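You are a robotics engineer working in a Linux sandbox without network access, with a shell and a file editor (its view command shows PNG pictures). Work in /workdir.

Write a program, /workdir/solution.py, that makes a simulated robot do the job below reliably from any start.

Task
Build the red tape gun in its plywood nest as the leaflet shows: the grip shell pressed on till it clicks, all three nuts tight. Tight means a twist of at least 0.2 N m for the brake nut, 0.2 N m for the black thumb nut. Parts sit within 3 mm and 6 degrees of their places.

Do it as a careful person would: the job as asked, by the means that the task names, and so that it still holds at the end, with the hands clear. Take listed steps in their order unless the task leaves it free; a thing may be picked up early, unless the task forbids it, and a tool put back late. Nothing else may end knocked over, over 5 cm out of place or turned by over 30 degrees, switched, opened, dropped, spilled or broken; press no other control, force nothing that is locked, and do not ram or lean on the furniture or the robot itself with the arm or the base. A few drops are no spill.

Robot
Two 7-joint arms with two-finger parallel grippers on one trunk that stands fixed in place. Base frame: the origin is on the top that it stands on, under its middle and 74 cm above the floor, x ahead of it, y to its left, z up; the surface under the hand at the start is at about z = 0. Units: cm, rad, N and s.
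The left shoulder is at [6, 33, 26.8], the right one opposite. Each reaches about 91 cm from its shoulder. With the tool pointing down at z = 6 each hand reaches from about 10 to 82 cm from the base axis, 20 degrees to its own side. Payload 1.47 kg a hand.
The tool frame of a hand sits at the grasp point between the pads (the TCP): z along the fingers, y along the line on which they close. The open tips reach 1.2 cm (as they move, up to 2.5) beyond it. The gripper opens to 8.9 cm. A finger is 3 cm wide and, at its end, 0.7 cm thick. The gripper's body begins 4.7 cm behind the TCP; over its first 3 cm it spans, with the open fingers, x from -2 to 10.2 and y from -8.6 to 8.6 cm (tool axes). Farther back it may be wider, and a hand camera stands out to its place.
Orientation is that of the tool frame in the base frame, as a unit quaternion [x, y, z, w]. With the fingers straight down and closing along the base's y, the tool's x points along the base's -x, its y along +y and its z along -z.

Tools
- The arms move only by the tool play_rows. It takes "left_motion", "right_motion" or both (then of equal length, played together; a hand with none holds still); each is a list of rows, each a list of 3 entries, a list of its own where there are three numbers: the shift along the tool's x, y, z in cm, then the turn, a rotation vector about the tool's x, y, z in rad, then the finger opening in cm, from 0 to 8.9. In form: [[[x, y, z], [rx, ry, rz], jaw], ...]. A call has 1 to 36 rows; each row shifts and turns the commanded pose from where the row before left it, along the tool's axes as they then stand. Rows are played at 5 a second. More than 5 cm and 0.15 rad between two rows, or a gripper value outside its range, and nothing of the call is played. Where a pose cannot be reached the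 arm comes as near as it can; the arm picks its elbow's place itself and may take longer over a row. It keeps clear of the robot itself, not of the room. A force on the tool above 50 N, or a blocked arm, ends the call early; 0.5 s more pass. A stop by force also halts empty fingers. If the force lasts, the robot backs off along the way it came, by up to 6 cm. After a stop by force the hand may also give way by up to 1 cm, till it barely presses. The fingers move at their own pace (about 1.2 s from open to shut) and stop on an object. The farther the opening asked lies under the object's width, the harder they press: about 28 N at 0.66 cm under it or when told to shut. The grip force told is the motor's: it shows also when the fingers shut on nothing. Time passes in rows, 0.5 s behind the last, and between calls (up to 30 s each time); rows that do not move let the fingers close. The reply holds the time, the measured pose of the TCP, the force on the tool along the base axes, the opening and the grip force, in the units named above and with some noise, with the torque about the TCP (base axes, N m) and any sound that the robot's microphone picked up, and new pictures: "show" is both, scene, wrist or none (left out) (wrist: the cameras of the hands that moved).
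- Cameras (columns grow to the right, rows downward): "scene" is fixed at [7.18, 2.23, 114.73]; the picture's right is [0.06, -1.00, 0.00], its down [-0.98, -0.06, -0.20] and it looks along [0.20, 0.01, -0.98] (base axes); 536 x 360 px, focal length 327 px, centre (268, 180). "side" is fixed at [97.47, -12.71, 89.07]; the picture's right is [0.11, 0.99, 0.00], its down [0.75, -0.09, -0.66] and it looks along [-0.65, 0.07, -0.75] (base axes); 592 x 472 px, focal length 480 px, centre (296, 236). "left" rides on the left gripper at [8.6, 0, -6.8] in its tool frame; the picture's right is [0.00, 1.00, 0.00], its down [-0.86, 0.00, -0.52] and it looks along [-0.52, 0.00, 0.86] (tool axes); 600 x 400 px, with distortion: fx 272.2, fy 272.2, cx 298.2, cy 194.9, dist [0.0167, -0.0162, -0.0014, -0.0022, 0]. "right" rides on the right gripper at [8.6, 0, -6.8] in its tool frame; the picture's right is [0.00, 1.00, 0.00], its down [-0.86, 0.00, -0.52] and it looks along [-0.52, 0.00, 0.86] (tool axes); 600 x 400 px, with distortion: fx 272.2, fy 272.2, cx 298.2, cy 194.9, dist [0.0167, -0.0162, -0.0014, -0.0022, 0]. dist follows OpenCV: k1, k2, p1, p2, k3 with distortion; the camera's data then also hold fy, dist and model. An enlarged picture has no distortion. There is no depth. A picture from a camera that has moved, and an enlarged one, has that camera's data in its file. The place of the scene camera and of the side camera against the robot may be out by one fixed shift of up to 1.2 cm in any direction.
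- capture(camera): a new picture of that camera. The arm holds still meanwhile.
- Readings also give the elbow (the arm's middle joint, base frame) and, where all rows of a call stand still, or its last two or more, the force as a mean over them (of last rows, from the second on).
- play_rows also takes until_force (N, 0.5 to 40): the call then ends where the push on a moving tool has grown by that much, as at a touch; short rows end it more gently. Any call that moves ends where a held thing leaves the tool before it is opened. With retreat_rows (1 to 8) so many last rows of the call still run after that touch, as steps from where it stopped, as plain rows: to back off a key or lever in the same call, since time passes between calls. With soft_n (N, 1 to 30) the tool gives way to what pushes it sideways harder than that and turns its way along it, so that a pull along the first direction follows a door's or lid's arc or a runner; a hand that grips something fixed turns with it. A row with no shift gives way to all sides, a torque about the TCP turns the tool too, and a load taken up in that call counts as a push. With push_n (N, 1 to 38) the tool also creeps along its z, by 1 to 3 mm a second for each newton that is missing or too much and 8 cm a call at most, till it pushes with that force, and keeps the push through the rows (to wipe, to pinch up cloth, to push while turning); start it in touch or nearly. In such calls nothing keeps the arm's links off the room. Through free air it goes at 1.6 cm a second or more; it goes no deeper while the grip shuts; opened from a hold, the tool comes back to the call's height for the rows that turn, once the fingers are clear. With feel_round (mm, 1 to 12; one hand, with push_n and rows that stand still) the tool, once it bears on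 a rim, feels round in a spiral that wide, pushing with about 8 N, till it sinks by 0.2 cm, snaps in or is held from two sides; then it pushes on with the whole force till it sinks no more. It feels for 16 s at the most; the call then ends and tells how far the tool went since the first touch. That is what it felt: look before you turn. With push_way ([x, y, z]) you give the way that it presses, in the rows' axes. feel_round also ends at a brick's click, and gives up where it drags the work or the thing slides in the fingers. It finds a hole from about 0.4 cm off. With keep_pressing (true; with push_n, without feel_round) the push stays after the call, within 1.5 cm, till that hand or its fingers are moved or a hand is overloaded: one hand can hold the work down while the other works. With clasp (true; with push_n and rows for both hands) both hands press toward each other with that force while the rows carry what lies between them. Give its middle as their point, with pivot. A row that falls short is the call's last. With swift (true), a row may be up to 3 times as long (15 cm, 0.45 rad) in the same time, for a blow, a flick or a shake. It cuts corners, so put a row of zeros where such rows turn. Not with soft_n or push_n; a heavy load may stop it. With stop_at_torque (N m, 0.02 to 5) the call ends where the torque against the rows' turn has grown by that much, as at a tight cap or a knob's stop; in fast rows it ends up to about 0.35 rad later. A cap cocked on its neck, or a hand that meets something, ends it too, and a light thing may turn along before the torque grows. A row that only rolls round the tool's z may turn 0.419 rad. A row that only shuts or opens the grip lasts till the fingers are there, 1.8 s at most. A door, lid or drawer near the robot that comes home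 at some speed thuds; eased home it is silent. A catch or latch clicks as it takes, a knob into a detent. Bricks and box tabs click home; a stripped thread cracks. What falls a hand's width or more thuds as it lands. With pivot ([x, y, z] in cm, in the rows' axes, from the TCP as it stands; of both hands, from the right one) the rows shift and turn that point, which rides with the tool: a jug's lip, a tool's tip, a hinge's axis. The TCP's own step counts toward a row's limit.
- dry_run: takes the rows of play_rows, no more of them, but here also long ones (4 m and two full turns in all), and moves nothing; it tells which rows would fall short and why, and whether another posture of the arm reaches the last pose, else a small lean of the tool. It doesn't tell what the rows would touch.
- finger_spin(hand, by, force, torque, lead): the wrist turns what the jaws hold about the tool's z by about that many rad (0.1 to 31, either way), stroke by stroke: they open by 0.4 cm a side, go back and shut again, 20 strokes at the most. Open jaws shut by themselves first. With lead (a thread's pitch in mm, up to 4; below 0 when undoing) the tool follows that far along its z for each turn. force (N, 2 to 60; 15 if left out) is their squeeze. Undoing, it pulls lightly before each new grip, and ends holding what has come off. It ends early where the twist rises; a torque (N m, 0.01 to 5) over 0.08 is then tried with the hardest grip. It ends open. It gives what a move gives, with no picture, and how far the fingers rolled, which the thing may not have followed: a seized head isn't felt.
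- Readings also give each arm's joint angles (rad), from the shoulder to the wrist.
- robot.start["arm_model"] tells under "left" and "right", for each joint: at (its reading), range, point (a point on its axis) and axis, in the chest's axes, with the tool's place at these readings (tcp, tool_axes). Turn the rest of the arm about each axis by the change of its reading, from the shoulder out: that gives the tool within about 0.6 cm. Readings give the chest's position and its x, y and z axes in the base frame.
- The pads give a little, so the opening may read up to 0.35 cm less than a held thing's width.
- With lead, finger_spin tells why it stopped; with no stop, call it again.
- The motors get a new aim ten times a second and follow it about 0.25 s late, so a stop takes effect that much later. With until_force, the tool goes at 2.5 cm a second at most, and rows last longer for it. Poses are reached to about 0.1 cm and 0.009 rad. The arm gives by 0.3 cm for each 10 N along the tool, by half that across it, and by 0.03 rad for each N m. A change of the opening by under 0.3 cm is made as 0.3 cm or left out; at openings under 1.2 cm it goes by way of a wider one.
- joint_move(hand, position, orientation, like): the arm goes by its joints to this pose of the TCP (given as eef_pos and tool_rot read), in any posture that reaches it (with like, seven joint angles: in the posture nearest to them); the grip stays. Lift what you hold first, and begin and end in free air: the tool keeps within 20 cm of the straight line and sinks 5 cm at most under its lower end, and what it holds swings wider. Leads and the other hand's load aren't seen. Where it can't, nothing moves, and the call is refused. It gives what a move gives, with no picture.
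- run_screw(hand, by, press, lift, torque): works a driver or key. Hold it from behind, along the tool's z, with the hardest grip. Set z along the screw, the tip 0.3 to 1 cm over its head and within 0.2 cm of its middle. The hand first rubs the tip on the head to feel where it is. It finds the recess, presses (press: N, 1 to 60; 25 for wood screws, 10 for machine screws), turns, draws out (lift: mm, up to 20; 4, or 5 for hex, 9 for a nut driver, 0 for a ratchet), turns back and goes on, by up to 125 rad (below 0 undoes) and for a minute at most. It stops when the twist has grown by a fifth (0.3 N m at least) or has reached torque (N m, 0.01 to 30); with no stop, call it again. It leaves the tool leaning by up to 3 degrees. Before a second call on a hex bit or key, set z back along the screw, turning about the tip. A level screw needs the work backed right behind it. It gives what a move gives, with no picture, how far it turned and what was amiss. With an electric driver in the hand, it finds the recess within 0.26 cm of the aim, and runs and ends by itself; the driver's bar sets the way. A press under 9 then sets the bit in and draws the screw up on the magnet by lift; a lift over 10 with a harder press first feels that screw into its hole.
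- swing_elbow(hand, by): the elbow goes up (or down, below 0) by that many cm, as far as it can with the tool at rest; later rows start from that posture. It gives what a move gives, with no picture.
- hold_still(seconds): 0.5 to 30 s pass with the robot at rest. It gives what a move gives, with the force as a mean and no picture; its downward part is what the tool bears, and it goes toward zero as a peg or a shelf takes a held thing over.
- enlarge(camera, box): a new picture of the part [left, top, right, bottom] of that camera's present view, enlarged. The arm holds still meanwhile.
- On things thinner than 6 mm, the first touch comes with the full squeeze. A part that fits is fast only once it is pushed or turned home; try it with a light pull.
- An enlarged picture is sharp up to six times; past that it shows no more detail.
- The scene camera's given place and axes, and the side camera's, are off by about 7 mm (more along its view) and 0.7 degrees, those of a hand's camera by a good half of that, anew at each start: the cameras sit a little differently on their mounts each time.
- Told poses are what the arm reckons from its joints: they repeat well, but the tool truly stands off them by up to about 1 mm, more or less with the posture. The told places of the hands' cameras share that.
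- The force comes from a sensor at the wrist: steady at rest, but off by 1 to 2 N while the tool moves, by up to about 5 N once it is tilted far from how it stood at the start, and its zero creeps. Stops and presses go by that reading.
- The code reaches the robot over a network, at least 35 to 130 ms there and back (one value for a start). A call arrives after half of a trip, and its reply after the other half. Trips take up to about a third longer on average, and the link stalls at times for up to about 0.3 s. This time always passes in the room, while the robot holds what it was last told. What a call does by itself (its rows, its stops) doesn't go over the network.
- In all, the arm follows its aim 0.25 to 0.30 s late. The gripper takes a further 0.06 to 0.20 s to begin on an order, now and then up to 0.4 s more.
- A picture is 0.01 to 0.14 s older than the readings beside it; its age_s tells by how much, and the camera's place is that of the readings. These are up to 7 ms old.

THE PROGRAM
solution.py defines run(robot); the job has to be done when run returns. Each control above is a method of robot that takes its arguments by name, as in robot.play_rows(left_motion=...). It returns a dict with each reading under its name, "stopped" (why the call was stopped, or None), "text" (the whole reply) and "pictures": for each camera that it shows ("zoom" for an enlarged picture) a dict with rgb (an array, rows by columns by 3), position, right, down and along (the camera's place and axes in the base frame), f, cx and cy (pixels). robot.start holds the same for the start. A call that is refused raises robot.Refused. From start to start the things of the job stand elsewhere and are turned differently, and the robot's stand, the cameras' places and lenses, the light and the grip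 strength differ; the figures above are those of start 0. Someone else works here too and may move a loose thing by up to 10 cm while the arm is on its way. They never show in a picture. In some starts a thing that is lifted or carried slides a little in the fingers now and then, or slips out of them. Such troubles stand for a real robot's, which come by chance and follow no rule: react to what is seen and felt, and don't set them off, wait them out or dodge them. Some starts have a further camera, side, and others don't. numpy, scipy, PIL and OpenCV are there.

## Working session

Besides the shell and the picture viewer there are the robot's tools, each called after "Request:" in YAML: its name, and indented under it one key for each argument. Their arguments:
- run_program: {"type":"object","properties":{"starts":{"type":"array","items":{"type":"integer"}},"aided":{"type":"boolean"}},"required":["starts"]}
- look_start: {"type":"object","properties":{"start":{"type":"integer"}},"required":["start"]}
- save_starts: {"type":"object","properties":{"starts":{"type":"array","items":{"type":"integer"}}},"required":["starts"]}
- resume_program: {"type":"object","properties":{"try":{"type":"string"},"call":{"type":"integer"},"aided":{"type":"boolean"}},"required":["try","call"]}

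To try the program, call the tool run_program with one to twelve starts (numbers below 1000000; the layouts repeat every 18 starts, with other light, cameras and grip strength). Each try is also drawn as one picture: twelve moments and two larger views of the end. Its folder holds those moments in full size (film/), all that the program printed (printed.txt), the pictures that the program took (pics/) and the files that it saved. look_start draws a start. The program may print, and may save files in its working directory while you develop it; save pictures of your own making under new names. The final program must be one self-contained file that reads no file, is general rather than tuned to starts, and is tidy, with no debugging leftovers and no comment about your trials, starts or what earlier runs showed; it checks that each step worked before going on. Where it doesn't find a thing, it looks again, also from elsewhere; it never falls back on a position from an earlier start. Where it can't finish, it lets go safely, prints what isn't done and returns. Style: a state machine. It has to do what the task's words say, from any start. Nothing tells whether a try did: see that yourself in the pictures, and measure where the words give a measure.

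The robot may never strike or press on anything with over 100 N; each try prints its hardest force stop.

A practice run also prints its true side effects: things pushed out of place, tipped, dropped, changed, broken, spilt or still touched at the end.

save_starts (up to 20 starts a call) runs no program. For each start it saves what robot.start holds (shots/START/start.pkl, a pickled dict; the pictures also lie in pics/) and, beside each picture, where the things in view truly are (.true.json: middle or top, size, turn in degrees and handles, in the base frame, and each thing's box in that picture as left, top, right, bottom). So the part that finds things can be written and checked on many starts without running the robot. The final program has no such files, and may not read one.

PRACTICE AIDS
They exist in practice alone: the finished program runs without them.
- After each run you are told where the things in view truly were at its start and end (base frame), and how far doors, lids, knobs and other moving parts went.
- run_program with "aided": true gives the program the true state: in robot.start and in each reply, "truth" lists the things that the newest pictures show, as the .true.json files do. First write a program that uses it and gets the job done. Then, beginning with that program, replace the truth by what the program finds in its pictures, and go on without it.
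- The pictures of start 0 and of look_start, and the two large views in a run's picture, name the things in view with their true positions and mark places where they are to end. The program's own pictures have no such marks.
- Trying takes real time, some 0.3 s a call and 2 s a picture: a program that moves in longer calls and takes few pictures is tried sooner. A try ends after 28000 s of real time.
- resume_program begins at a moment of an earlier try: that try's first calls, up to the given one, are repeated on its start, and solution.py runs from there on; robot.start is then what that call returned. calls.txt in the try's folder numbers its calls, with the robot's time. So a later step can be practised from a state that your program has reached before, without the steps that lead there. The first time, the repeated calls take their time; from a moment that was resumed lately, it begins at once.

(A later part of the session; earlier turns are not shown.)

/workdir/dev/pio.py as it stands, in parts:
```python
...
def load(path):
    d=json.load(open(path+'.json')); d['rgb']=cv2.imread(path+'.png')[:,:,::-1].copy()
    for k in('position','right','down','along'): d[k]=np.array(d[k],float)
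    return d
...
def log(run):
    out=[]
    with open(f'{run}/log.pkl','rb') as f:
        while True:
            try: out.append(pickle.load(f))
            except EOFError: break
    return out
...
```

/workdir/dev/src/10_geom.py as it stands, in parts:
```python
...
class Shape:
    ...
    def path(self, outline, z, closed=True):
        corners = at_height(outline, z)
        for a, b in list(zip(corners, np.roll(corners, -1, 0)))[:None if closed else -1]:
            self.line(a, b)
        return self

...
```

View /workdir/pics/m.png

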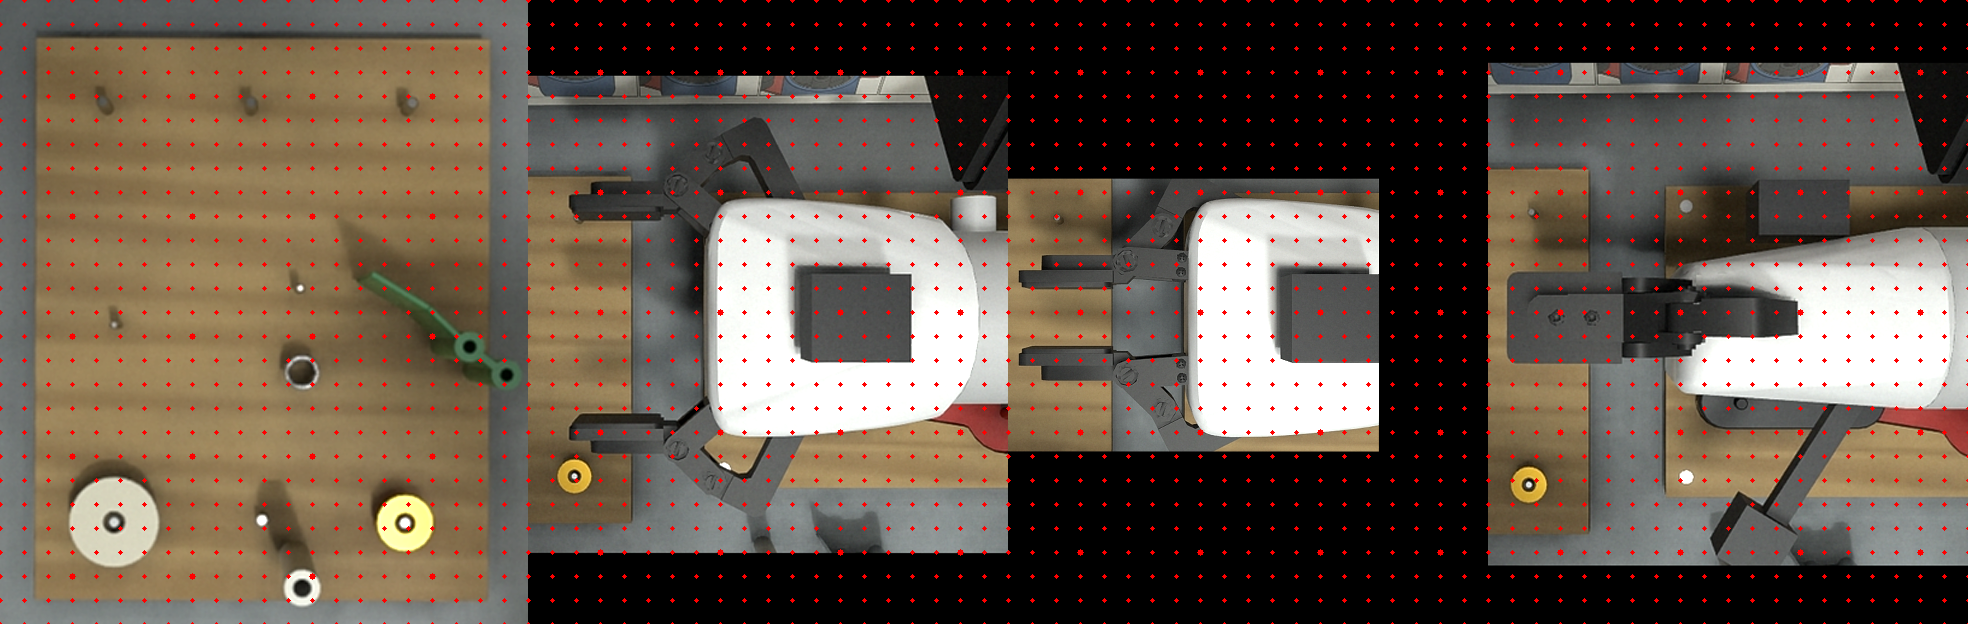

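```bash
cd /workdir && cat dev/logger.py dev/pio.py dev/mont.py dev/meas.py dev/x0.py; ls runs runs/006_start0/pics | head -80; head -40 all_truth.txt
```

```text
import pickle as _pk
class Logged:
    """dev only: records every call and reply"""
    def __init__(s,robot):
        s._r=robot; s.start=robot.start; s.Refused=robot.Refused; s._f=open('log.pkl','wb'); s._n=0
        s._dump('start',{},robot.start)
    def _dump(s,name,k,r):
        q={a:b for a,b in r.items() if a!='pictures'}
        q['pictures']={c:{a:b for a,b in p.items() if a!='rgb'} for c,p in r.get('pictures',{}).items()}
        _pk.dump((name,k,q),s._f); s._f.flush()
    def __getattr__(s,name):
        fn=getattr(s._r,name)
        def call(**k):
            try: r=fn(**k)
            except s.Refused as e:
                s._dump(name,k,{'refused':str(e)}); raise
            s._dump(name,k,r); return r
        return call
import json,cv2,numpy as np
def load(path):
    d=json.load(open(path+'.json')); d['rgb']=cv2.imread(path+'.png')[:,:,::-1].copy()
    for k in('position','right','down','along'): d[k]=np.array(d[k],float)
    return d
def rect(p,z,x0,x1,y0,y1,s):
    # rows: x descending, cols: y descending
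    xs=np.arange(x1,x0,-1/s); ys=np.arange(y1,y0,-1/s)
    X=np.stack(np.broadcast_arrays(xs[:,None],ys[None,:],z),-1)-p['position']
    a=X@p['along']; u=p['cx']+p['f']*(X@p['right'])/a; v=p['cy']+p['f']*(X@p['down'])/a
    return cv2.remap(p['rgb'],u.astype(np.float32),v.astype(np.float32),cv2.INTER_CUBIC)
import pickle,glob,os
def log(run):
    out=[]
    with open(f'{run}/log.pkl','rb') as f:
        while True:
            try: out.append(pickle.load(f))
            except EOFError: break
    return out
def zooms(run):
    """(picture, last readings, hand) of each enlarge call"""
    files=sorted(glob.glob(f'{run}/pics/*_zoom.png'),key=lambda f:int(os.path.basename(f).split('_')[0])); out=[]; last=None; i=0
    for name,k,r in log(run):
        if 'left_eef_pos' in r: last=r
        if name=='enlarge' and 'refused' not in r:
            p=dict(r['pictures']['zoom']); p['file']=files[i]; p['rgb']=cv2.imread(files[i])[:,:,::-1].copy(); i+=1
            out.append((p,last,k['camera']))
    return out
import sys,cv2,numpy as np
def mont(files,cols,out,gain=1.0,scale=1.0,label=True):
    ims=[]
    for f in files:
        im=cv2.imread(f) if isinstance(f,str) else f
        im=cv2.resize(im,(int(600*scale),int(400*scale)),interpolation=cv2.INTER_AREA)
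        if gain!=1: im=(255*(im/255.)**(1/gain)).astype(np.uint8)
        if label and isinstance(f,str): cv2.putText(im,f.split('/')[-1][:-4],(3,14),0,0.5,(0,255,255),1)
        ims.append(im)
    while len(ims)%cols: ims.append(ims[0]*0)
    cv2.imwrite(out,np.vstack([np.hstack(ims[i:i+cols]) for i in range(0,len(ims),cols)]))
if __name__=='__main__':
    mont(sys.argv[5:],int(sys.argv[2]),sys.argv[1],float(sys.argv[3]),float(sys.argv[4]))
import sys; sys.path.insert(0,'/workdir/dev')
exec(open('/workdir/dev/src/10_geom.py').read()); exec(open('/workdir/dev/src/30_view.py').read())
from pio import *
AL=unit([-0.5172,0,0.8559]); MOUNT=pose(np.c_[[0,1,0],np.cross(AL,[0,1,0]),AL],(8.66,0,-6.77))
def toolpose(r,h): return pose(Rotation.from_quat(r[h+'_tool_rot']).as_matrix(),r[h+'_eef_pos'])
def picpose(p):
    u,s,v=np.linalg.svd(np.c_[p['right'],p['down'],p['along']]); return pose(u@v,p['position'])
FING=Shape().block(rectangle(-1.6,1.6,4.35,6),-4,1.3).block(rectangle(-1.6,1.6,-6,-4.35),-4,1.3).block(rectangle(-2,2,2,9),-8,-2).block(rectangle(-2,2,-9,-2),-8,-2)
def draw(view,shape,where,up=1):
    im=np.clip(255*(view.rgb/255)**0.75,0,255).astype(np.uint8)[:,:,::-1].copy()
    if up!=1: im=cv2.resize(im,None,fx=up,fy=up)
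    _,px,_,_=view.visible_edges(shape,where)
    for u,v in (px+0.5)*up-0.5: cv2.circle(im,(int(round(u*16)),int(round(v*16))),14,(0,255,0),-1,cv2.LINE_AA,4)
    return im
def bundle(views,model,x0,sig,sched,verbose=True):
    """model(x,i)->(shape,where,camera) for view i. x free with prior sig."""
    x=np.array(x0,float); x0=x.copy(); sig=np.array(sig,float); free=np.flatnonzero(sig>0)
    for blur in sched:
      for it in range(3):
        base=model(x); pert=[]
        for j in free:
            d=x.copy(); d[j]+=1e-5; pert.append(model(d))
        H=np.diag(1/sig[free]**2); g=(x0-x)[free]/sig[free]**2; st=[]
        for i,v in enumerate(views):
            sh,wh,cam=base(i); v.camera=cam
            eye=place(inverse(wh),cam[:3,3]); P,T,_=sh.edges(eye)
            keep=~sh.hides(P,eye)&v.sees(place(wh,P))
            if keep.sum()<3: st.append((0,0,0)); continue
            m=Match(v,sh,wh,3*blur); e,w=m.errors(np.zeros(len(m.points)),blur)
            J=[]
            for f in pert:
                s2,w2,c2=f(i); v.camera=c2; P2,_,_=s2.edges(eye)
                J.append(((v.project(place(w2,P2[keep]))-m.pixels)*m.normals).sum(1)/1e-5)
            v.camera=cam; J=np.array(J).T; e=np.where(w>1e-4,e,0)
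            H+=J.T@(J*w[:,None]); g+=J.T@(w*e); st.append((w.mean(),np.sqrt((w*e*e).sum()/w.sum()),m.scale))
        x[free]+=np.linalg.solve(H,g)
      if verbose: print(blur,np.mean(st,0).round(3))
    sd=np.zeros(len(x)); sd[free]=np.sqrt(np.diag(np.linalg.inv(H)))
    return x,sd,st

class Params:
    def __init__(s): s.P={}
    def add(s,n,v,sg):
        v=np.atleast_1d(v).astype(float).ravel(); s.P[n]=(v,np.broadcast_to(sg,v.shape).astype(float))
    def unpack(s,x):
        d={};i=0
        for k,(v,_) in s.P.items(): d[k]=x[i:i+len(v)]; i+=len(v)
        return d
    def x0(s): return np.concatenate([v for v,_ in s.P.values()])
    def sig(s,only=None): return np.concatenate([g*(only is None or k in only) for k,(v,g) in s.P.items()])
    def show(s,x):
        for k,v in s.unpack(x).items(): print(' ',k,v.round(3).tolist())
import numpy as np, cv2, json, pickle
from scipy.spatial.transform import Rotation as Ro
DOWN=np.array([[-1.,0,0],[0,1,0],[0,0,-1]])
def Rz(a): return Ro.from_rotvec([0,0,a]).as_matrix()
def Ry(a): return Ro.from_rotvec([0,a,0]).as_matrix()
CAMP=np.array([8.6,0,-6.8]); CAMD=np.array([-0.5161,0,0.8565])
class H:
    def __init__(s,robot,hand):
        s.r=robot; s.h=hand; s.upd(robot.start); s.jaw=8.9; s.log=[]
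    def upd(s,r):
        s.last=r
        s.p=np.array(r[s.h+'_eef_pos']); s.R=Ro.from_quat(r[s.h+'_tool_rot']).as_matrix()
        s.q=np.array(r[s.h+'_joint angles']); s.w=r[s.h+'_gripper_width']; s.f=np.array(r[s.h+'_force'])
        return r
    def rows(s,p,R,step=4.0,jaw=None):
        if jaw is not None: s.jaw=jaw
        rv=Ro.from_matrix(s.R.T@R).as_rotvec(); d=np.array(p)-s.p
        n=max(1,int(np.ceil(max(np.linalg.norm(d)/step,np.linalg.norm(rv)/0.14))))
        rows=[]; Rc=s.R.copy()
        for i in range(n):
            rows.append([list(Rc.T@d/n),list(rv/n),s.jaw]); Rc=Rc@Ro.from_rotvec(rv/n).as_matrix()
        return rows
    def play(s,rows,**k):
        return s.upd(s.r.play_rows(**{s.h+'_motion':rows},show='none',**k))
    def go(s,p,R=None,step=4.0,jaw=None,**k):
        R=s.R if R is None else R
        return s.play(s.rows(p,R,step,jaw),**k)
    def jm(s,p,R,like=None):
        k={} if like is None else dict(like=list(like))
        return s.upd(s.r.joint_move(hand=s.h,position=list(map(float,p)),orientation=list(Ro.from_matrix(R).as_quat()),**k))
    def cap(s):
        s.pic=s.r.capture(camera=s.h)['pictures'][s.h]; return s.pic
    def zoom(s,X,size):
        Rt=s.R; c=s.p+Rt@CAMP; al=Rt@CAMD; ri=Rt[:,1]; dn=np.cross(al,ri)
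        q=np.array(X)-c; z=q@al; u=298.2+272.2*(q@ri)/z; v=194.9+272.2*(q@dn)/z
        h=max(34,272.2*size/z/2); h=min(h,199); w=h*1.5
        u=np.clip(u,w,600-w); v=np.clip(v,h,400-h)
        return s.r.enlarge(camera=s.h,box=[float(u-w),float(v-h),float(u+w),float(v+h)])['pictures']['zoom']
    def lookpose(s,X,dist,yaw,tilt):
        # tilt: angle of the optical axis from vertical
        R=Rz(yaw)@Ry(np.radians(31.07)-tilt)@DOWN
        return np.array(X)-R@CAMD*dist-R@CAMP,R
runs:
002_start0
003_start0
004_start0
005_start0
006_start0
007_start0
008_start0
009_start9

runs/006_start0/pics:
000_left.json
000_left.png
000_right.json
000_right.png
000_scene.json
000_scene.png
000_side.json
000_side.png
004_zoom.json
004_zoom.png
009_zoom.json
009_zoom.png
013_zoom.json
013_zoom.png
016_zoom.json
016_zoom.png
020_zoom.json
020_zoom.png
023_zoom.json
023_zoom.png
028_zoom.json
028_zoom.png
031_zoom.json
031_zoom.png
035_zoom.json
035_zoom.png
038_zoom.json
038_zoom.png
042_zoom.json
042_zoom.png
047_zoom.json
047_zoom.png
051_zoom.json
051_zoom.png
055_zoom.json
055_zoom.png
060_zoom.json
060_zoom.png
065_zoom.json
065_zoom.png
069_zoom.json
069_zoom.png
074_zoom.json
074_zoom.png
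077_zoom.json
077_zoom.png
081_zoom.json
081_zoom.png
084_zoom.json
084_zoom.png
088_zoom.json
088_zoom.png
091_zoom.json
091_zoom.png
095_zoom.json
095_zoom.png
098_zoom.json
098_zoom.png
102_zoom.json
102_zoom.png
106_zoom.json
106_zoom.png
110_zoom.json
110_zoom.png
== start 0 [37.61, 10.93, 30.31] [40.96, -21.55, 30.67] [0.0, 0.01, 26.8] ['scene', 'right', 'left', 'side']
   black thumb nut [15.7, -45.7, 0.8] [2.6, 2.6, 1.5] -65.0 0 {}
   black thumb nut [37.2, -55.4, 0.8] [2.6, 2.6, 1.5] -158.0 0 {}
   blue tape roll [25.2, -52.4, 2.4] [9.3, 9.3, 4.8] -86.0 0 {}
   brake nut [51.0, -50.6, 0.8] [2.6, 2.6, 1.5] -79.0 0 {}
   brake pad [27.5, 23.0, 2.0] [3.6, 3.6, 0.4] -90.0 0 {}
   brake spring [12.7, -10.4, 0.6] [1.4, 1.4, 1.2] 148.0 0 {}
   brass washer [27.5, 11.2, 2.0] [2.2, 2.2, 0.4] -90.0 0 {}
   grip shell [27.6, -35.7, 0.9] [11.6, 3.4, 1.8] -155.0 0 {}
   peg board [35.8, 17.0, 1.2] [19.0, 23.5, 2.4] -90.0 0 {}
   rubber roller [47.8, -19.3, 2.5] [2.8, 2.8, 5.0] -171.0 0 {}
   side plate [42.0, -35.4, 1.4] [12.0, 7.2, 0.3] -105.0 0 {}
   spacer sleeve [22.2, -1.5, 2.6] [1.3, 1.3, 5.2] -153.0 0 {}
   spacer sleeve [39.5, 29.0, 2.6] [1.3, 1.3, 5.2] 145.0 0 {}
   tape guide [22.2, -7.6, 2.5] [3.6, 3.7, 5.0] 26.0 0 {}
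   tape hub [18.5, -22.3, 2.0] [8.6, 8.6, 4.0] 118.0 0 {}
   tape wiper [63.6, 25.7, 2.5] [6.4, 2.8, 5.0] 176.0 0 {}
== start 1 [35.88, 15.71, 32.24] [43.49, -15.74, 26.26] [-0.0, 0.0, 26.81] ['scene', 'right', 'left', 'side']
   black thumb nut [21.9, -34.6, 0.8] [2.6, 2.6, 1.5] -35.0 0 {}
   black thumb nut [47.8, -21.5, 0.8] [2.6, 2.6, 1.5] -60.0 0 {}
   blue tape roll [11.6, -50.3, 2.4] [9.3, 9.3, 4.8] -98.0 0 {}
   brake nut [22.9, -26.6, 0.8] [2.6, 2.6, 1.5] -147.0 0 {}
   brake pad [16.6, 18.2, 2.0] [3.6, 3.6, 0.4] -91.0 0 {}
   brake spring [43.3, 1.4, 0.6] [1.4, 1.4, 1.2] -105.0 0 {}
   brass washer [16.4, 6.4, 2.0] [2.2, 2.2, 0.4] -91.0 0 {}
   grip shell [33.1, -58.0, 0.9] [11.6, 3.4, 1.8] -81.0 0 {}
   rubber roller [24.8, 2.8, 3.5] [2.8, 2.8, 5.0] -81.0 0 {}
   side plate [44.2, -43.8, 1.4] [12.0, 7.2, 0.3] -96.0 0 {}
   spacer sleeve [39.9, 24.6, 2.6] [1.3, 1.3, 5.2] 43.0 0 {}
   spacer sleeve [41.9, 19.3, 2.6] [1.3, 1.3, 5.2] 94.0 0 {}
   tape guide [30.7, 15.3, 3.5] [3.6, 3.7, 5.0] 130.0 0 {}
   tape gun leaflet [62.3, -11.8, 13.3] [42.0, 19.3, 26.5] -90.0 0 {}
   tape hub [27.0, -44.6, 2.0] [8.6, 8.6, 4.0] 173.0 0 {}
   tape wiper [47.5, 12.1, 2.5] [6.4, 2.8, 5.0] -175.0 0 {}
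== start 2 [40.22, 48.5, 33.75] [46.28, 0.52, 29.69] [0.02, 0.01, 26.8] ['scene', 'right', 'left', 'side']
   black thumb nut [23.8, -11.8, 0.8] [2.6, 2.6, 1.5] -27.0 0 {}
   black thumb nut [58.9, -25.3, 0.8] [2.6, 2.6, 1.5] 21.0 0 {}
   blue tape roll [22.6, -35.1, 2.4] [9.3, 9.3, 4.8] -84.0 0 {}
   brake nut [58.6, -20.0, 0.8] [2.6, 2.6, 1.5] -5.0 0 {}
   brake pad [28.7, 36.9, 2.0] [3.6, 3.6, 0.4] -91.0 0 {}
```

View /workdir/start0/pics/000_side.png

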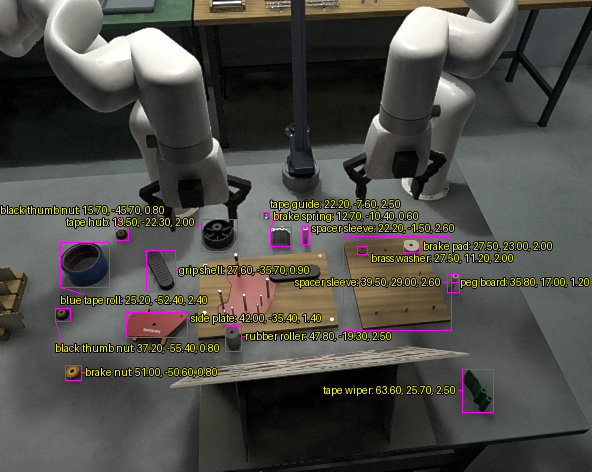

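```bash
cd /workdir && python dev/mont.py pics/m.png 6 1.3 0.5 runs/006_start0/pics/*_zoom.png && ls runs/006_start0/pics/*_zoom.png | wc -l; python - <<'E'
import sys; sys.path.insert(0,'dev')
from pio import *
import collections
for run in ['runs/008_start0','runs/009_start9']:
    try: L=log(run)
    except Exception as e: print(e); continue
    seen=collections.Counter()
    for n,k,r in L:
        if seen[n]<1: print(n,{a:(b if not isinstance(b,list) or len(str(b))<100 else '...') for a,b in k.items()},{a:b for a,b in r.items() if a not in('pictures','arm_model','truth')},'\n')
        seen[n]+=1
    print(seen)
E
```

```text
28
start {} {'stopped': None, 'text': 't: 0.0\nleft_eef_pos: [37.61, 10.93, 30.31]\nleft_tool_rot: [0.0, 1.0, 0.0, 0.0]\nleft_force: [0.0, 0.0, 0.0]\nleft_torque: [0.0, 0.0, 0.0]\nleft_gripper_width: 8.88\nleft_grip_force: 0.0\nleft_joint angles: [1.04, -0.344, -0.368, 2.145, -0.126, 1.319, -2.417]\nleft_elbow: [4.99, 38.5, 56.01]\nright_eef_pos: [40.96, -21.55, 30.67]\nright_tool_rot: [0.001, 1.0, 0.0, 0.001]\nright_force: [0.0, 0.0, 0.0]\nright_torque: [0.0, 0.0, 0.0]\nright_gripper_width: 8.88\nright_grip_force: 0.0\nright_joint angles: [1.375, -0.611, -0.808, 2.166, -0.433, 1.438, -2.414]\nright_elbow: [6.98, -47.31, 52.91]\nchest position: [0.0, 0.01, 26.8]\nchest axes: [[1.0, -0.0002, 0.0], [0.0002, 1.0, 0.0], [0.0, 0.0, 1.0]]', 't': 0.0, 'left_eef_pos': [37.61, 10.93, 30.31], 'left_tool_rot': [0.0, 1.0, 0.0, 0.0], 'left_force': [0.0, 0.0, 0.0], 'left_torque': [0.0, 0.0, 0.0], 'left_gripper_width': 8.88, 'left_grip_force': 0.0, 'left_joint angles': [1.04, -0.344, -0.368, 2.145, -0.126, 1.319, -2.417], 'left_elbow': [4.99, 38.5, 56.01], 'right_eef_pos': [40.96, -21.55, 30.67], 'right_tool_rot': [0.001, 1.0, 0.0, 0.001], 'right_force': [0.0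, 0.0, 0.0], 'right_torque': [0.0, 0.0, 0.0], 'right_gripper_width': 8.88, 'right_grip_force': 0.0, 'right_joint angles': [1.375, -0.611, -0.808, 2.166, -0.433, 1.438, -2.414], 'right_elbow': [6.98, -47.31, 52.91], 'chest position': [0.0, 0.01, 26.8], 'chest axes': [[1.0, -0.0002, 0.0], [0.0002, 1.0, 0.0], [0.0, 0.0, 1.0]]} 

joint_move {'hand': 'right', 'position': [35.0, -40.0, 25.0], 'orientation': [np.float64(0.0), np.float64(1.0), np.float64(0.0), np.float64(0.0)]} {'stopped': None, 'text': 't: 1.3\nleft_eef_pos: [37.62, 10.91, 30.3]\nleft_tool_rot: [0.001, 1.0, 0.0, 0.0]\nleft_force: [0.1, 0.0, -0.1]\nleft_torque: [0.02, 0.0, 0.01]\nleft_gripper_width: 8.88\nleft_grip_force: 0.1\nleft_joint angles: [1.04, -0.342, -0.368, 2.145, -0.126, 1.319, -2.419]\nleft_elbow: [4.99, 38.5, 56.01]\nright_eef_pos: [34.97, -40.02, 24.98]\nright_tool_rot: [-0.001, 1.0, 0.004, 0.001]\nright_force: [0.4, -0.4, -0.1]\nright_torque: [0.06, 0.07, 0.01]\nright_gripper_width: 8.88\nright_grip_force: 0.0\nright_joint angles: [0.972, -1.084, -0.84, 2.464, -0.714, 1.571, -2.656]\nright_elbow: [-4.49, -55.22, 43.6]\nchest position: [0.0, 0.01, 26.8]\nchest axes: [[1.0, -0.0002, 0.0], [0.0002, 1.0, 0.0], [0.0, 0.0, 1.0]]', 't': 1.3, 'left_eef_pos': [37.62, 10.91, 30.3], 'left_tool_rot': [0.001, 1.0, 0.0, 0.0], 'left_force': [0.1, 0.0, -0.1], 'left_torque': [0.02, 0.0, 0.01], 'left_gripper_width': 8.88, 'left_grip_force': 0.1, 'left_joint angles': [1.04, -0.342, -0.368, 2.145, -0.126, 1.319, -2.419], 'left_elbow': [4.99, 38.5, 56.01], 'right_eef_pos': [34.97, -40.02, 24.98], 'right_tool_rot': [-0.001, 1.0, 0.004, 0.001], 'right_force': [0.4, -0.4, -0.1], 'right_torque': [0.06, 0.07, 0.01], 'right_gripper_width': 8.88, 'right_grip_force': 0.0, 'right_joint angles': [0.972, -1.084, -0.84, 2.464, -0.714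, 1.571, -2.656], 'right_elbow': [-4.49, -55.22, 43.6], 'chest position': [0.0, 0.01, 26.8], 'chest axes': [[1.0, -0.0002, 0.0], [0.0002, 1.0, 0.0], [0.0, 0.0, 1.0]]} 

play_rows {'left_motion': [[[0, 0, 0], [0, 0, 0], 8.9]], 'show': 'none'} {'stopped': None, 'text': "t: 4.0\nleft_eef_pos: [41.83, 4.98, 36.75]\nleft_tool_rot: [0.0, 0.964, 0.0, -0.267]\nleft_force: [0.0, 0.3, -0.1]\nleft_mean force: [0.08, 0.21, 0.03]\nleft_torque: [-0.03, 0.02, 0.03]\nleft_gripper_width: 8.88\nleft_grip_force: 0.1\nleft_joint angles: [0.262, 0.374, 0.339, 1.185, 0.199, 2.047, -2.484]\nleft_elbow: [20.3, 27.29, 52.3]\nright_eef_pos: [34.97, -40.01, 24.99]\nright_tool_rot: [-0.001, 1.0, 0.002, 0.0]\nright_force: [0.3, 0.1, 0.1]\nright_mean force: [0.32, -0.04, 0.07]\nright_torque: [-0.01, 0.04, 0.01]\nright_gripper_width: 8.88\nright_grip_force: 0.0\nright_joint angles: [0.974, -1.08, -0.84, 2.464, -0.714, 1.573, -2.655]\nright_elbow: [-4.41, -55.2, 43.7]\nleft joints allow a turn about the tool's z of: [0.698, -5.76]\nchest position: [0.0, 0.01, 26.8]\nchest axes: [[1.0, 0.0, 0.0], [0.0, 1.0, 0.0], [0.0, 0.0, 1.0]]", 't': 4.0, 'left_eef_pos': [41.83, 4.98, 36.75], 'left_tool_rot': [0.0, 0.964, 0.0, -0.267], 'left_force': [0.0, 0.3, -0.1], 'left_mean force': [0.08, 0.21, 0.03], 'left_torque': [-0.03, 0.02, 0.03], 'left_gripper_width': 8.88, 'left_grip_force': 0.1, 'left_joint angles': [0.262, 0.374, 0.339, 1.185, 0.199, 2.047, -2.484], 'left_elbow': [20.3, 27.29, 52.3], 'right_eef_pos': [34.97, -40.01, 24.99], 'right_tool_rot': [-0.001, 1.0, 0.002, 0.0], 'right_force': [0.3, 0.1, 0.1], 'right_mean force': [0.32, -0.04, 0.07], 'right_torque': [-0.01, 0.04, 0.01], 'right_gripper_width': 8.88, 'right_grip_force': 0.0, 'right_joint angles': [0.974, -1.08, -0.84, 2.464, -0.714, 1.573, -2.655],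 'right_elbow': [-4.41, -55.2, 43.7], "left joints allow a turn about the tool's z of": [0.698, -5.76], 'chest position': [0.0, 0.01, 26.8], 'chest axes': [[1.0, 0.0, 0.0], [0.0, 1.0, 0.0], [0.0, 0.0, 1.0]]} 

enlarge {'camera': 'left', 'box': [146.42755259944545, 99.5435811126595, 432.19157490174473, 290.0529293141924]} {'stopped': None, 'text': '2.08 times; it has an f, cx and cy of its own', '2.08 times; it has an f, cx and cy of its own': ''} 

Counter({'play_rows': 89, 'enlarge': 85, 'joint_move': 37, 'start': 1})
start {} {'stopped': None, 'text': 't: 0.0\nleft_eef_pos: [38.27, 30.74, 28.52]\nleft_tool_rot: [0.0, 1.0, 0.001, 0.0]\nleft_force: [0.0, 0.0, 0.0]\nleft_torque: [0.0, 0.0, 0.0]\nleft_gripper_width: 8.88\nleft_grip_force: 0.1\nleft_joint angles: [1.077, -0.785, -0.735, 2.337, -0.499, 1.459, -2.571]\nleft_elbow: [0.59, 50.52, 50.28]\nright_eef_pos: [49.78, -6.57, 34.21]\nright_tool_rot: [0.001, 1.0, 0.0, 0.0]\nright_force: [0.0, 0.0, 0.0]\nright_torque: [0.0, 0.0, 0.0]\nright_gripper_width: 8.88\nright_grip_force: 0.1\nright_joint angles: [0.161, 0.127, 0.417, 1.574, -0.051, 1.452, -2.56]\nright_elbow: [13.99, -29.59, 55.29]\nchest position: [0.0, -0.01, 26.79]\nchest axes: [[1.0, -0.0002, 0.0], [0.0002, 1.0, 0.0], [0.0, 0.0, 1.0]]', 't': 0.0, 'left_eef_pos': [38.27, 30.74, 28.52], 'left_tool_rot': [0.0, 1.0, 0.001, 0.0], 'left_force': [0.0, 0.0, 0.0], 'left_torque': [0.0, 0.0, 0.0], 'left_gripper_width': 8.88, 'left_grip_force': 0.1, 'left_joint angles': [1.077, -0.785, -0.735, 2.337, -0.499, 1.459, -2.571], 'left_elbow': [0.59, 50.52, 50.28], 'right_eef_pos': [49.78, -6.57, 34.21], 'right_tool_rot': [0.001, 1.0, 0.0, 0.0], 'right_force': [0.0, 0.0, 0.0], 'right_torque': [0.0, 0.0, 0.0], 'right_gripper_width': 8.88, 'right_grip_force': 0.1, 'right_joint angles':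 [0.161, 0.127, 0.417, 1.574, -0.051, 1.452, -2.56], 'right_elbow': [13.99, -29.59, 55.29], 'chest position': [0.0, -0.01, 26.79], 'chest axes': [[1.0, -0.0002, 0.0], [0.0002, 1.0, 0.0], [0.0, 0.0, 1.0]]} 

play_rows {'left_motion': '...', 'show': 'none'} {'stopped': None, 'text': "t: 1.0\nleft_eef_pos: [38.24, 30.71, 36.5]\nleft_tool_rot: [0.0, 1.0, 0.0, 0.001]\nleft_force: [-0.2, 0.2, -0.5]\nleft_torque: [-0.02, -0.03, 0.0]\nleft_gripper_width: 8.88\nleft_grip_force: 0.1\nleft_joint angles: [1.096, -0.735, -0.654, 2.103, -0.424, 1.651, -2.601]\nleft_elbow: [1.31, 49.21, 51.31]\nright_eef_pos: [49.78, -6.57, 34.2]\nright_tool_rot: [0.001, 1.0, 0.0, 0.0]\nright_force: [0.1, 0.0, 0.0]\nright_torque: [0.0, 0.02, 0.0]\nright_gripper_width: 8.88\nright_grip_force: 0.1\nright_joint angles: [0.161, 0.127, 0.417, 1.574, -0.051, 1.452, -2.56]\nright_elbow: [14.02, -29.48, 55.29]\nleft joints allow a turn about the tool's z of: [1.396, -6.283]\nchest position: [0.0, -0.01, 26.79]\nchest axes: [[1.0, 0.0, 0.0], [0.0, 1.0, 0.0], [0.0, 0.0, 1.0]]", 't': 1.0, 'left_eef_pos': [38.24, 30.71, 36.5], 'left_tool_rot': [0.0, 1.0, 0.0, 0.001], 'left_force': [-0.2, 0.2, -0.5], 'left_torque': [-0.02, -0.03, 0.0], 'left_gripper_width': 8.88, 'left_grip_force': 0.1, 'left_joint angles': [1.096, -0.735, -0.654, 2.103, -0.424, 1.651, -2.601], 'left_elbow': [1.31, 49.21, 51.31], 'right_eef_pos': [49.78, -6.57, 34.2], 'right_tool_rot': [0.001, 1.0, 0.0, 0.0], 'right_force': [0.1, 0.0, 0.0], 'right_torque': [0.0, 0.02, 0.0], 'right_gripper_width': 8.88, 'right_grip_force': 0.1, 'right_joint angles': [0.161, 0.127, 0.417, 1.574, -0.051, 1.452, -2.56], 'right_elbow': [14.02, -29.48, 55.29], "left joints allow a turn about the tool's z of": [1.396, -6.283], 'chest position': [0.0, -0.01, 26.79], 'chest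 axes': [[1.0, 0.0, 0.0], [0.0, 1.0, 0.0], [0.0, 0.0, 1.0]]} 

joint_move {'hand': 'left', 'position': [30.0, 45.0, 35.0], 'orientation': [np.float64(0.0), np.float64(1.0), np.float64(0.0), np.float64(0.0)]} {'stopped': None, 'text': 't: 4.4\nleft_eef_pos: [30.1, 44.9, 35.06]\nleft_tool_rot: [0.0, 1.0, 0.001, 0.0]\nleft_force: [0.2, -0.2, 0.0]\nleft_torque: [0.02, 0.03, -0.01]\nleft_gripper_width: 8.88\nleft_grip_force: 0.0\nleft_joint angles: [0.881, -1.127, -0.648, 2.229, -0.611, 1.885, -2.786]\nleft_elbow: [-7.29, 54.11, 43.1]\nright_eef_pos: [49.77, -6.55, 42.17]\nright_tool_rot: [0.001, 1.0, 0.0, 0.0]\nright_force: [0.0, -0.2, -0.1]\nright_torque: [0.02, 0.0, -0.02]\nright_gripper_width: 8.88\nright_grip_force: 0.0\nright_joint angles: [0.192, 0.202, 0.428, 1.248, -0.084, 1.707, -2.541]\nright_elbow: [15.99, -28.89, 54.5]\nchest position: [0.0, -0.01, 26.79]\nchest axes: [[1.0, 0.0, 0.0], [0.0, 1.0, 0.0], [0.0, 0.0, 1.0]]', 't': 4.4, 'left_eef_pos': [30.1, 44.9, 35.06], 'left_tool_rot': [0.0, 1.0, 0.001, 0.0], 'left_force': [0.2, -0.2, 0.0], 'left_torque': [0.02, 0.03, -0.01], 'left_gripper_width': 8.88, 'left_grip_force': 0.0, 'left_joint angles': [0.881, -1.127, -0.648, 2.229, -0.611, 1.885, -2.786], 'left_elbow': [-7.29, 54.11, 43.1], 'right_eef_pos': [49.77, -6.55, 42.17], 'right_tool_rot': [0.001, 1.0, 0.0, 0.0], 'right_force': [0.0, -0.2, -0.1], 'right_torque': [0.02, 0.0, -0.02], 'right_gripper_width': 8.88, 'right_grip_force': 0.0, 'right_joint angles': [0.192, 0.202, 0.428, 1.248, -0.084, 1.707, -2.541], 'right_elbow': [15.99, -28.89, 54.5], 'chest position': [0.0, -0.01, 26.79], 'chest axes': [[1.0, 0.0, 0.0], [0.0, 1.0, 0.0], [0.0, 0.0, 1.0]]} 

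enlarge {'camera': 'right', 'box': [142.84998725218125, 79.76512489837951, 487.25137825300465, 309.3660522322618]} {'stopped': None, 'text': '1.72 times; it has an f, cx and cy of its own', '1.72 times; it has an f, cx and cy of its own': ''} 

Counter({'enlarge': 70, 'joint_move': 40, 'play_rows': 38, 'start': 1})
```

View /workdir/pics/m.png

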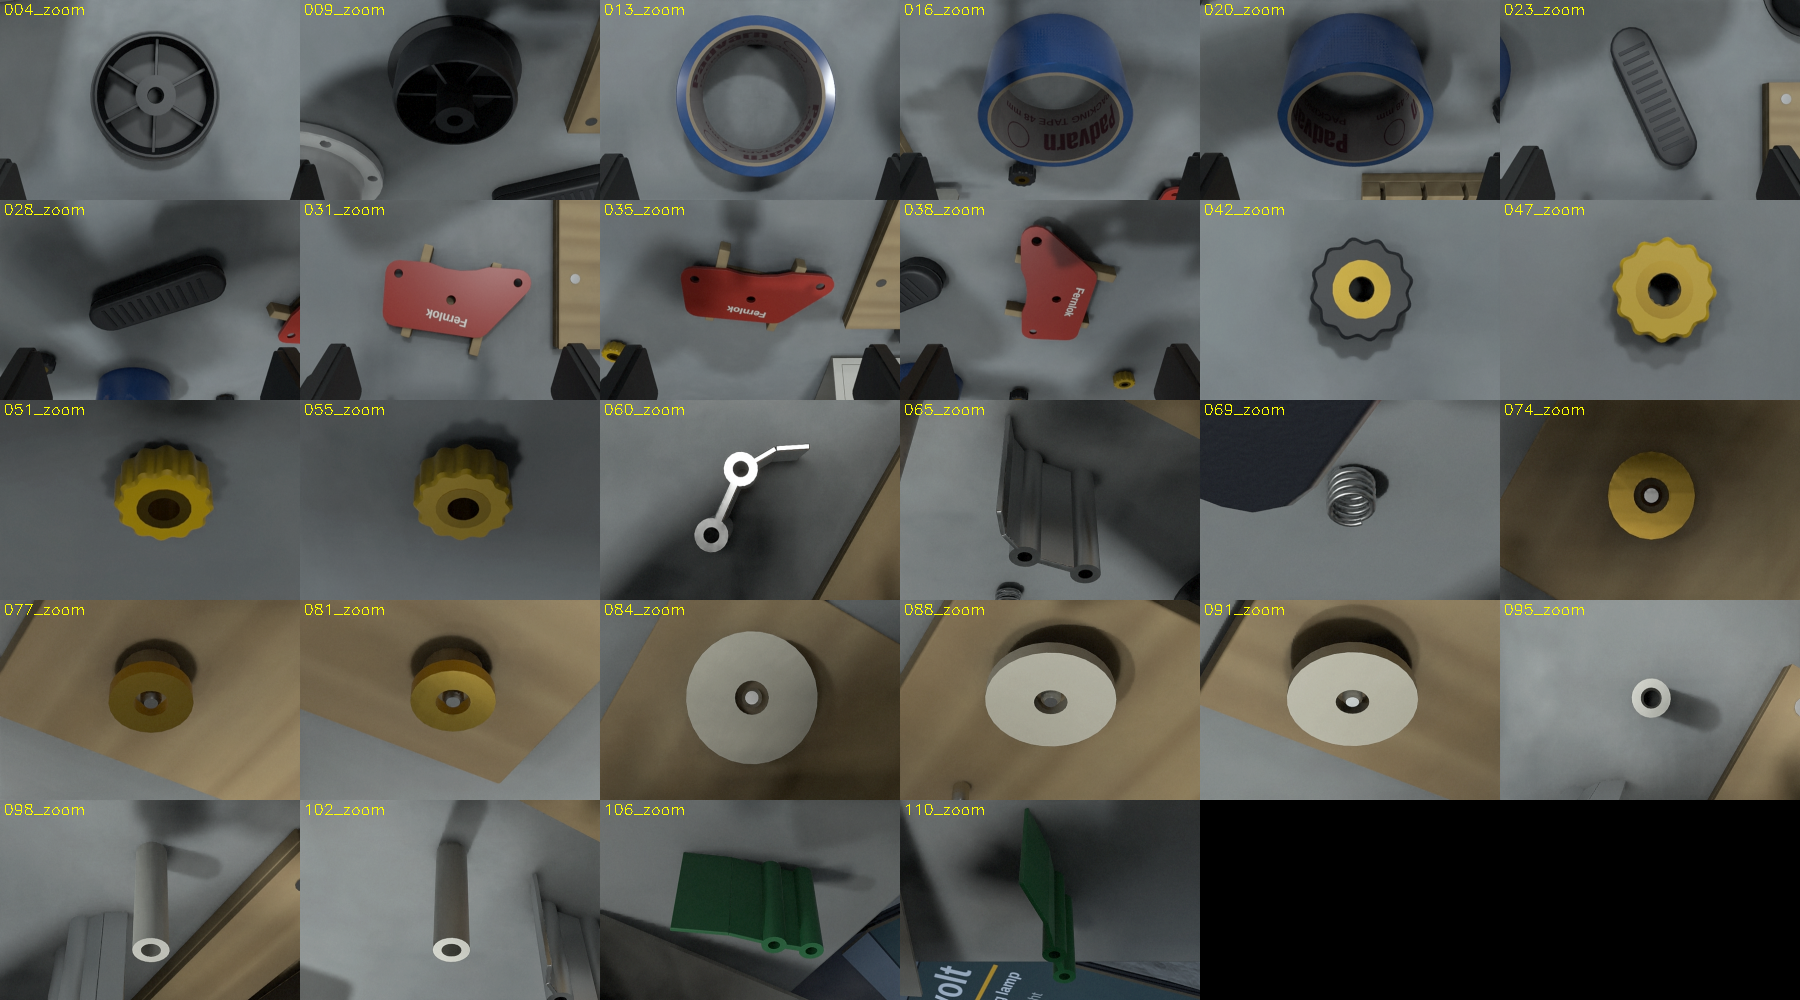

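```bash
cd /workdir && python - <<'E'
import json,glob,pickle,numpy as np
for s in range(18):
    T={}
    for f in glob.glob(f'shots/{s}/**/*.true.json',recursive=True):
        d=json.load(open(f))
        for t in (d if isinstance(d,list) else d.get('things',d)):
            T[(t['name'],str(t.get('middle',t.get('top'))))]=t
    if s==0:
        for k,t in T.items(): print({a:b for a,b in t.items()})
    for k,t in T.items():
        if any('tilt' in a or 'axes' in a or 'lean' in a for a in t) and s>0: 
            tl=[(a,b) for a,b in t.items() if 'tilt' in a or 'lean' in a]
            if tl and abs(tl[0][1])>2: print(s,t)
st=pickle.load(open('shots/0/start.pkl','rb'))
print({k:v for k,v in st['pictures']['left'].items() if k!='rgb'})
E
```

```text
{'name': 'brake pad', 'centre': [27.5, 23.0, 2.0], 'size': [3.6, 3.6, 0.4], 'yaw': -90.0, 'tilt': 0, 'foot_top_z': [1.8, 2.2], 'box': [393, -8, 429, 32]}
{'name': 'tape hub', 'centre': [18.5, -22.3, 2.0], 'size': [8.6, 8.6, 4.0], 'yaw': 118.0, 'tilt': 0, 'foot_top_z': [0.0, 4.0]}
{'name': 'blue tape roll', 'centre': [25.2, -52.4, 2.4], 'size': [9.3, 9.3, 4.8], 'yaw': -86.0, 'tilt': 0, 'foot_top_z': [0.0, 4.8]}
{'name': 'brake spring', 'centre': [12.7, -10.4, 0.6], 'size': [1.4, 1.4, 1.2], 'yaw': 148.0, 'tilt': 0, 'foot_top_z': [0.0, 1.2]}
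{'name': 'brass washer', 'centre': [27.5, 11.2, 2.0], 'size': [2.2, 2.2, 0.4], 'yaw': -90.0, 'tilt': 0, 'foot_top_z': [1.8, 2.2], 'box': [291, 0, 311, 25]}
{'name': 'tape guide', 'centre': [22.2, -7.6, 2.5], 'size': [3.6, 3.7, 5.0], 'yaw': 26.0, 'tilt': 0, 'foot_top_z': [0.0, 5.0]}
{'name': 'tape wiper', 'centre': [63.6, 25.7, 2.5], 'size': [6.4, 2.8, 5.0], 'yaw': 176.0, 'tilt': 0, 'foot_top_z': [0.0, 5.0], 'box': [376, 238, 392, 286]}
{'name': 'rubber roller', 'centre': [47.8, -19.3, 2.5], 'size': [2.8, 2.8, 5.0], 'yaw': -171.0, 'tilt': 0, 'foot_top_z': [0.0, 5.0], 'box': [66, 169, 110, 200]}
{'name': 'spacer sleeve', 'centre': [22.2, -1.5, 2.6], 'size': [1.3, 1.3, 5.2], 'yaw': -153.0, 'tilt': 0, 'foot_top_z': [0.0, 5.2]}
{'name': 'side plate', 'centre': [42.0, -35.4, 1.4], 'size': [12.0, 7.2, 0.3], 'yaw': -105.0, 'tilt': 0, 'foot_top_z': [1.2, 1.5], 'box': [-30, 123, 6, 164]}
{'name': 'brake nut', 'centre': [51.0, -50.6, 0.8], 'size': [2.6, 2.6, 1.5], 'yaw': -79.0, 'tilt': 0, 'foot_top_z': [0.0, 1.5]}
{'name': 'black thumb nut', 'centre': [15.7, -45.7, 0.8], 'size': [2.6, 2.6, 1.5], 'yaw': -65.0, 'tilt': 0, 'foot_top_z': [0.0, 1.5]}
{'name': 'grip shell', 'centre': [27.6, -35.7, 0.9], 'size': [11.6, 3.4, 1.8], 'yaw': -155.0, 'tilt': 0, 'foot_top_z': [0.0, 1.8]}
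{'name': 'peg board', 'centre': [35.8, 17.0, 1.2], 'size': [19.0, 23.5, 2.4], 'yaw': -90.0, 'tilt': 0, 'foot_top_z': [0.0, 2.4], 'box': [265, -24, 447, 176]}
3 {'name': 'spacer sleeve', 'centre': [51.0, 7.9, 0.6], 'size': [1.3, 1.3, 5.2], 'yaw': 91.0, 'tilt': 90, 'foot_top_z': [-0.2, 1.5], 'box': [275, 182, 285, 212]}
5 {'name': 'brake spring', 'centre': [23.7, 6.0, 0.6], 'size': [1.4, 1.4, 1.2], 'yaw': 142.0, 'tilt': 180, 'foot_top_z': [0.0, 1.2]}
6 {'name': 'spacer sleeve', 'centre': [42.1, -1.9, 1.8], 'size': [1.3, 1.3, 5.2], 'yaw': -137.0, 'tilt': 68, 'foot_top_z': [0.1, 3.6], 'box': [114, 93, 166, 109]}
7 {'name': 'spacer sleeve', 'centre': [42.7, 41.7, 0.6], 'size': [1.3, 1.3, 5.2], 'yaw': -92.0, 'tilt': 90, 'foot_top_z': [-0.2, 1.5], 'box': [242, 126, 254, 162]}
8 {'name': 'tape wiper', 'centre': [39.3, 55.6, 1.7], 'size': [6.4, 2.8, 5.0], 'yaw': 141.0, 'tilt': 78, 'foot_top_z': [-1.3, 4.7], 'box': [196, 248, 233, 276]}
13 {'name': 'spacer sleeve', 'centre': [32.6, 9.1, 1.5], 'size': [1.3, 1.3, 5.2], 'yaw': -168.0, 'tilt': 69, 'foot_top_z': [-0.2, 3.2], 'box': [159, 19, 211, 36]}
16 {'name': 'tape wiper', 'centre': [45.3, 31.9, 0.9], 'size': [6.4, 2.8, 5.0], 'yaw': 63.0, 'tilt': 102, 'foot_top_z': [-2.3, 4.1], 'box': [171, 139, 223, 180]}
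{'position': array([28.9 , 10.98, 37.  ]), 'right': array([-0.e+00,  1.e+00, -6.e-04]), 'down': array([8.565e-01, 3.000e-04, 5.161e-01]), 'along': array([ 5.161e-01, -4.000e-04, -8.565e-01]), 'f': 272.2, 'cx': 298.2, 'cy': 194.9, 'fy': 272.2, 'dist': array([ 0.0167, -0.0162, -0.0014, -0.0022,  0.    ]), 'model': 'radial', 'age_s': 0.037}
```

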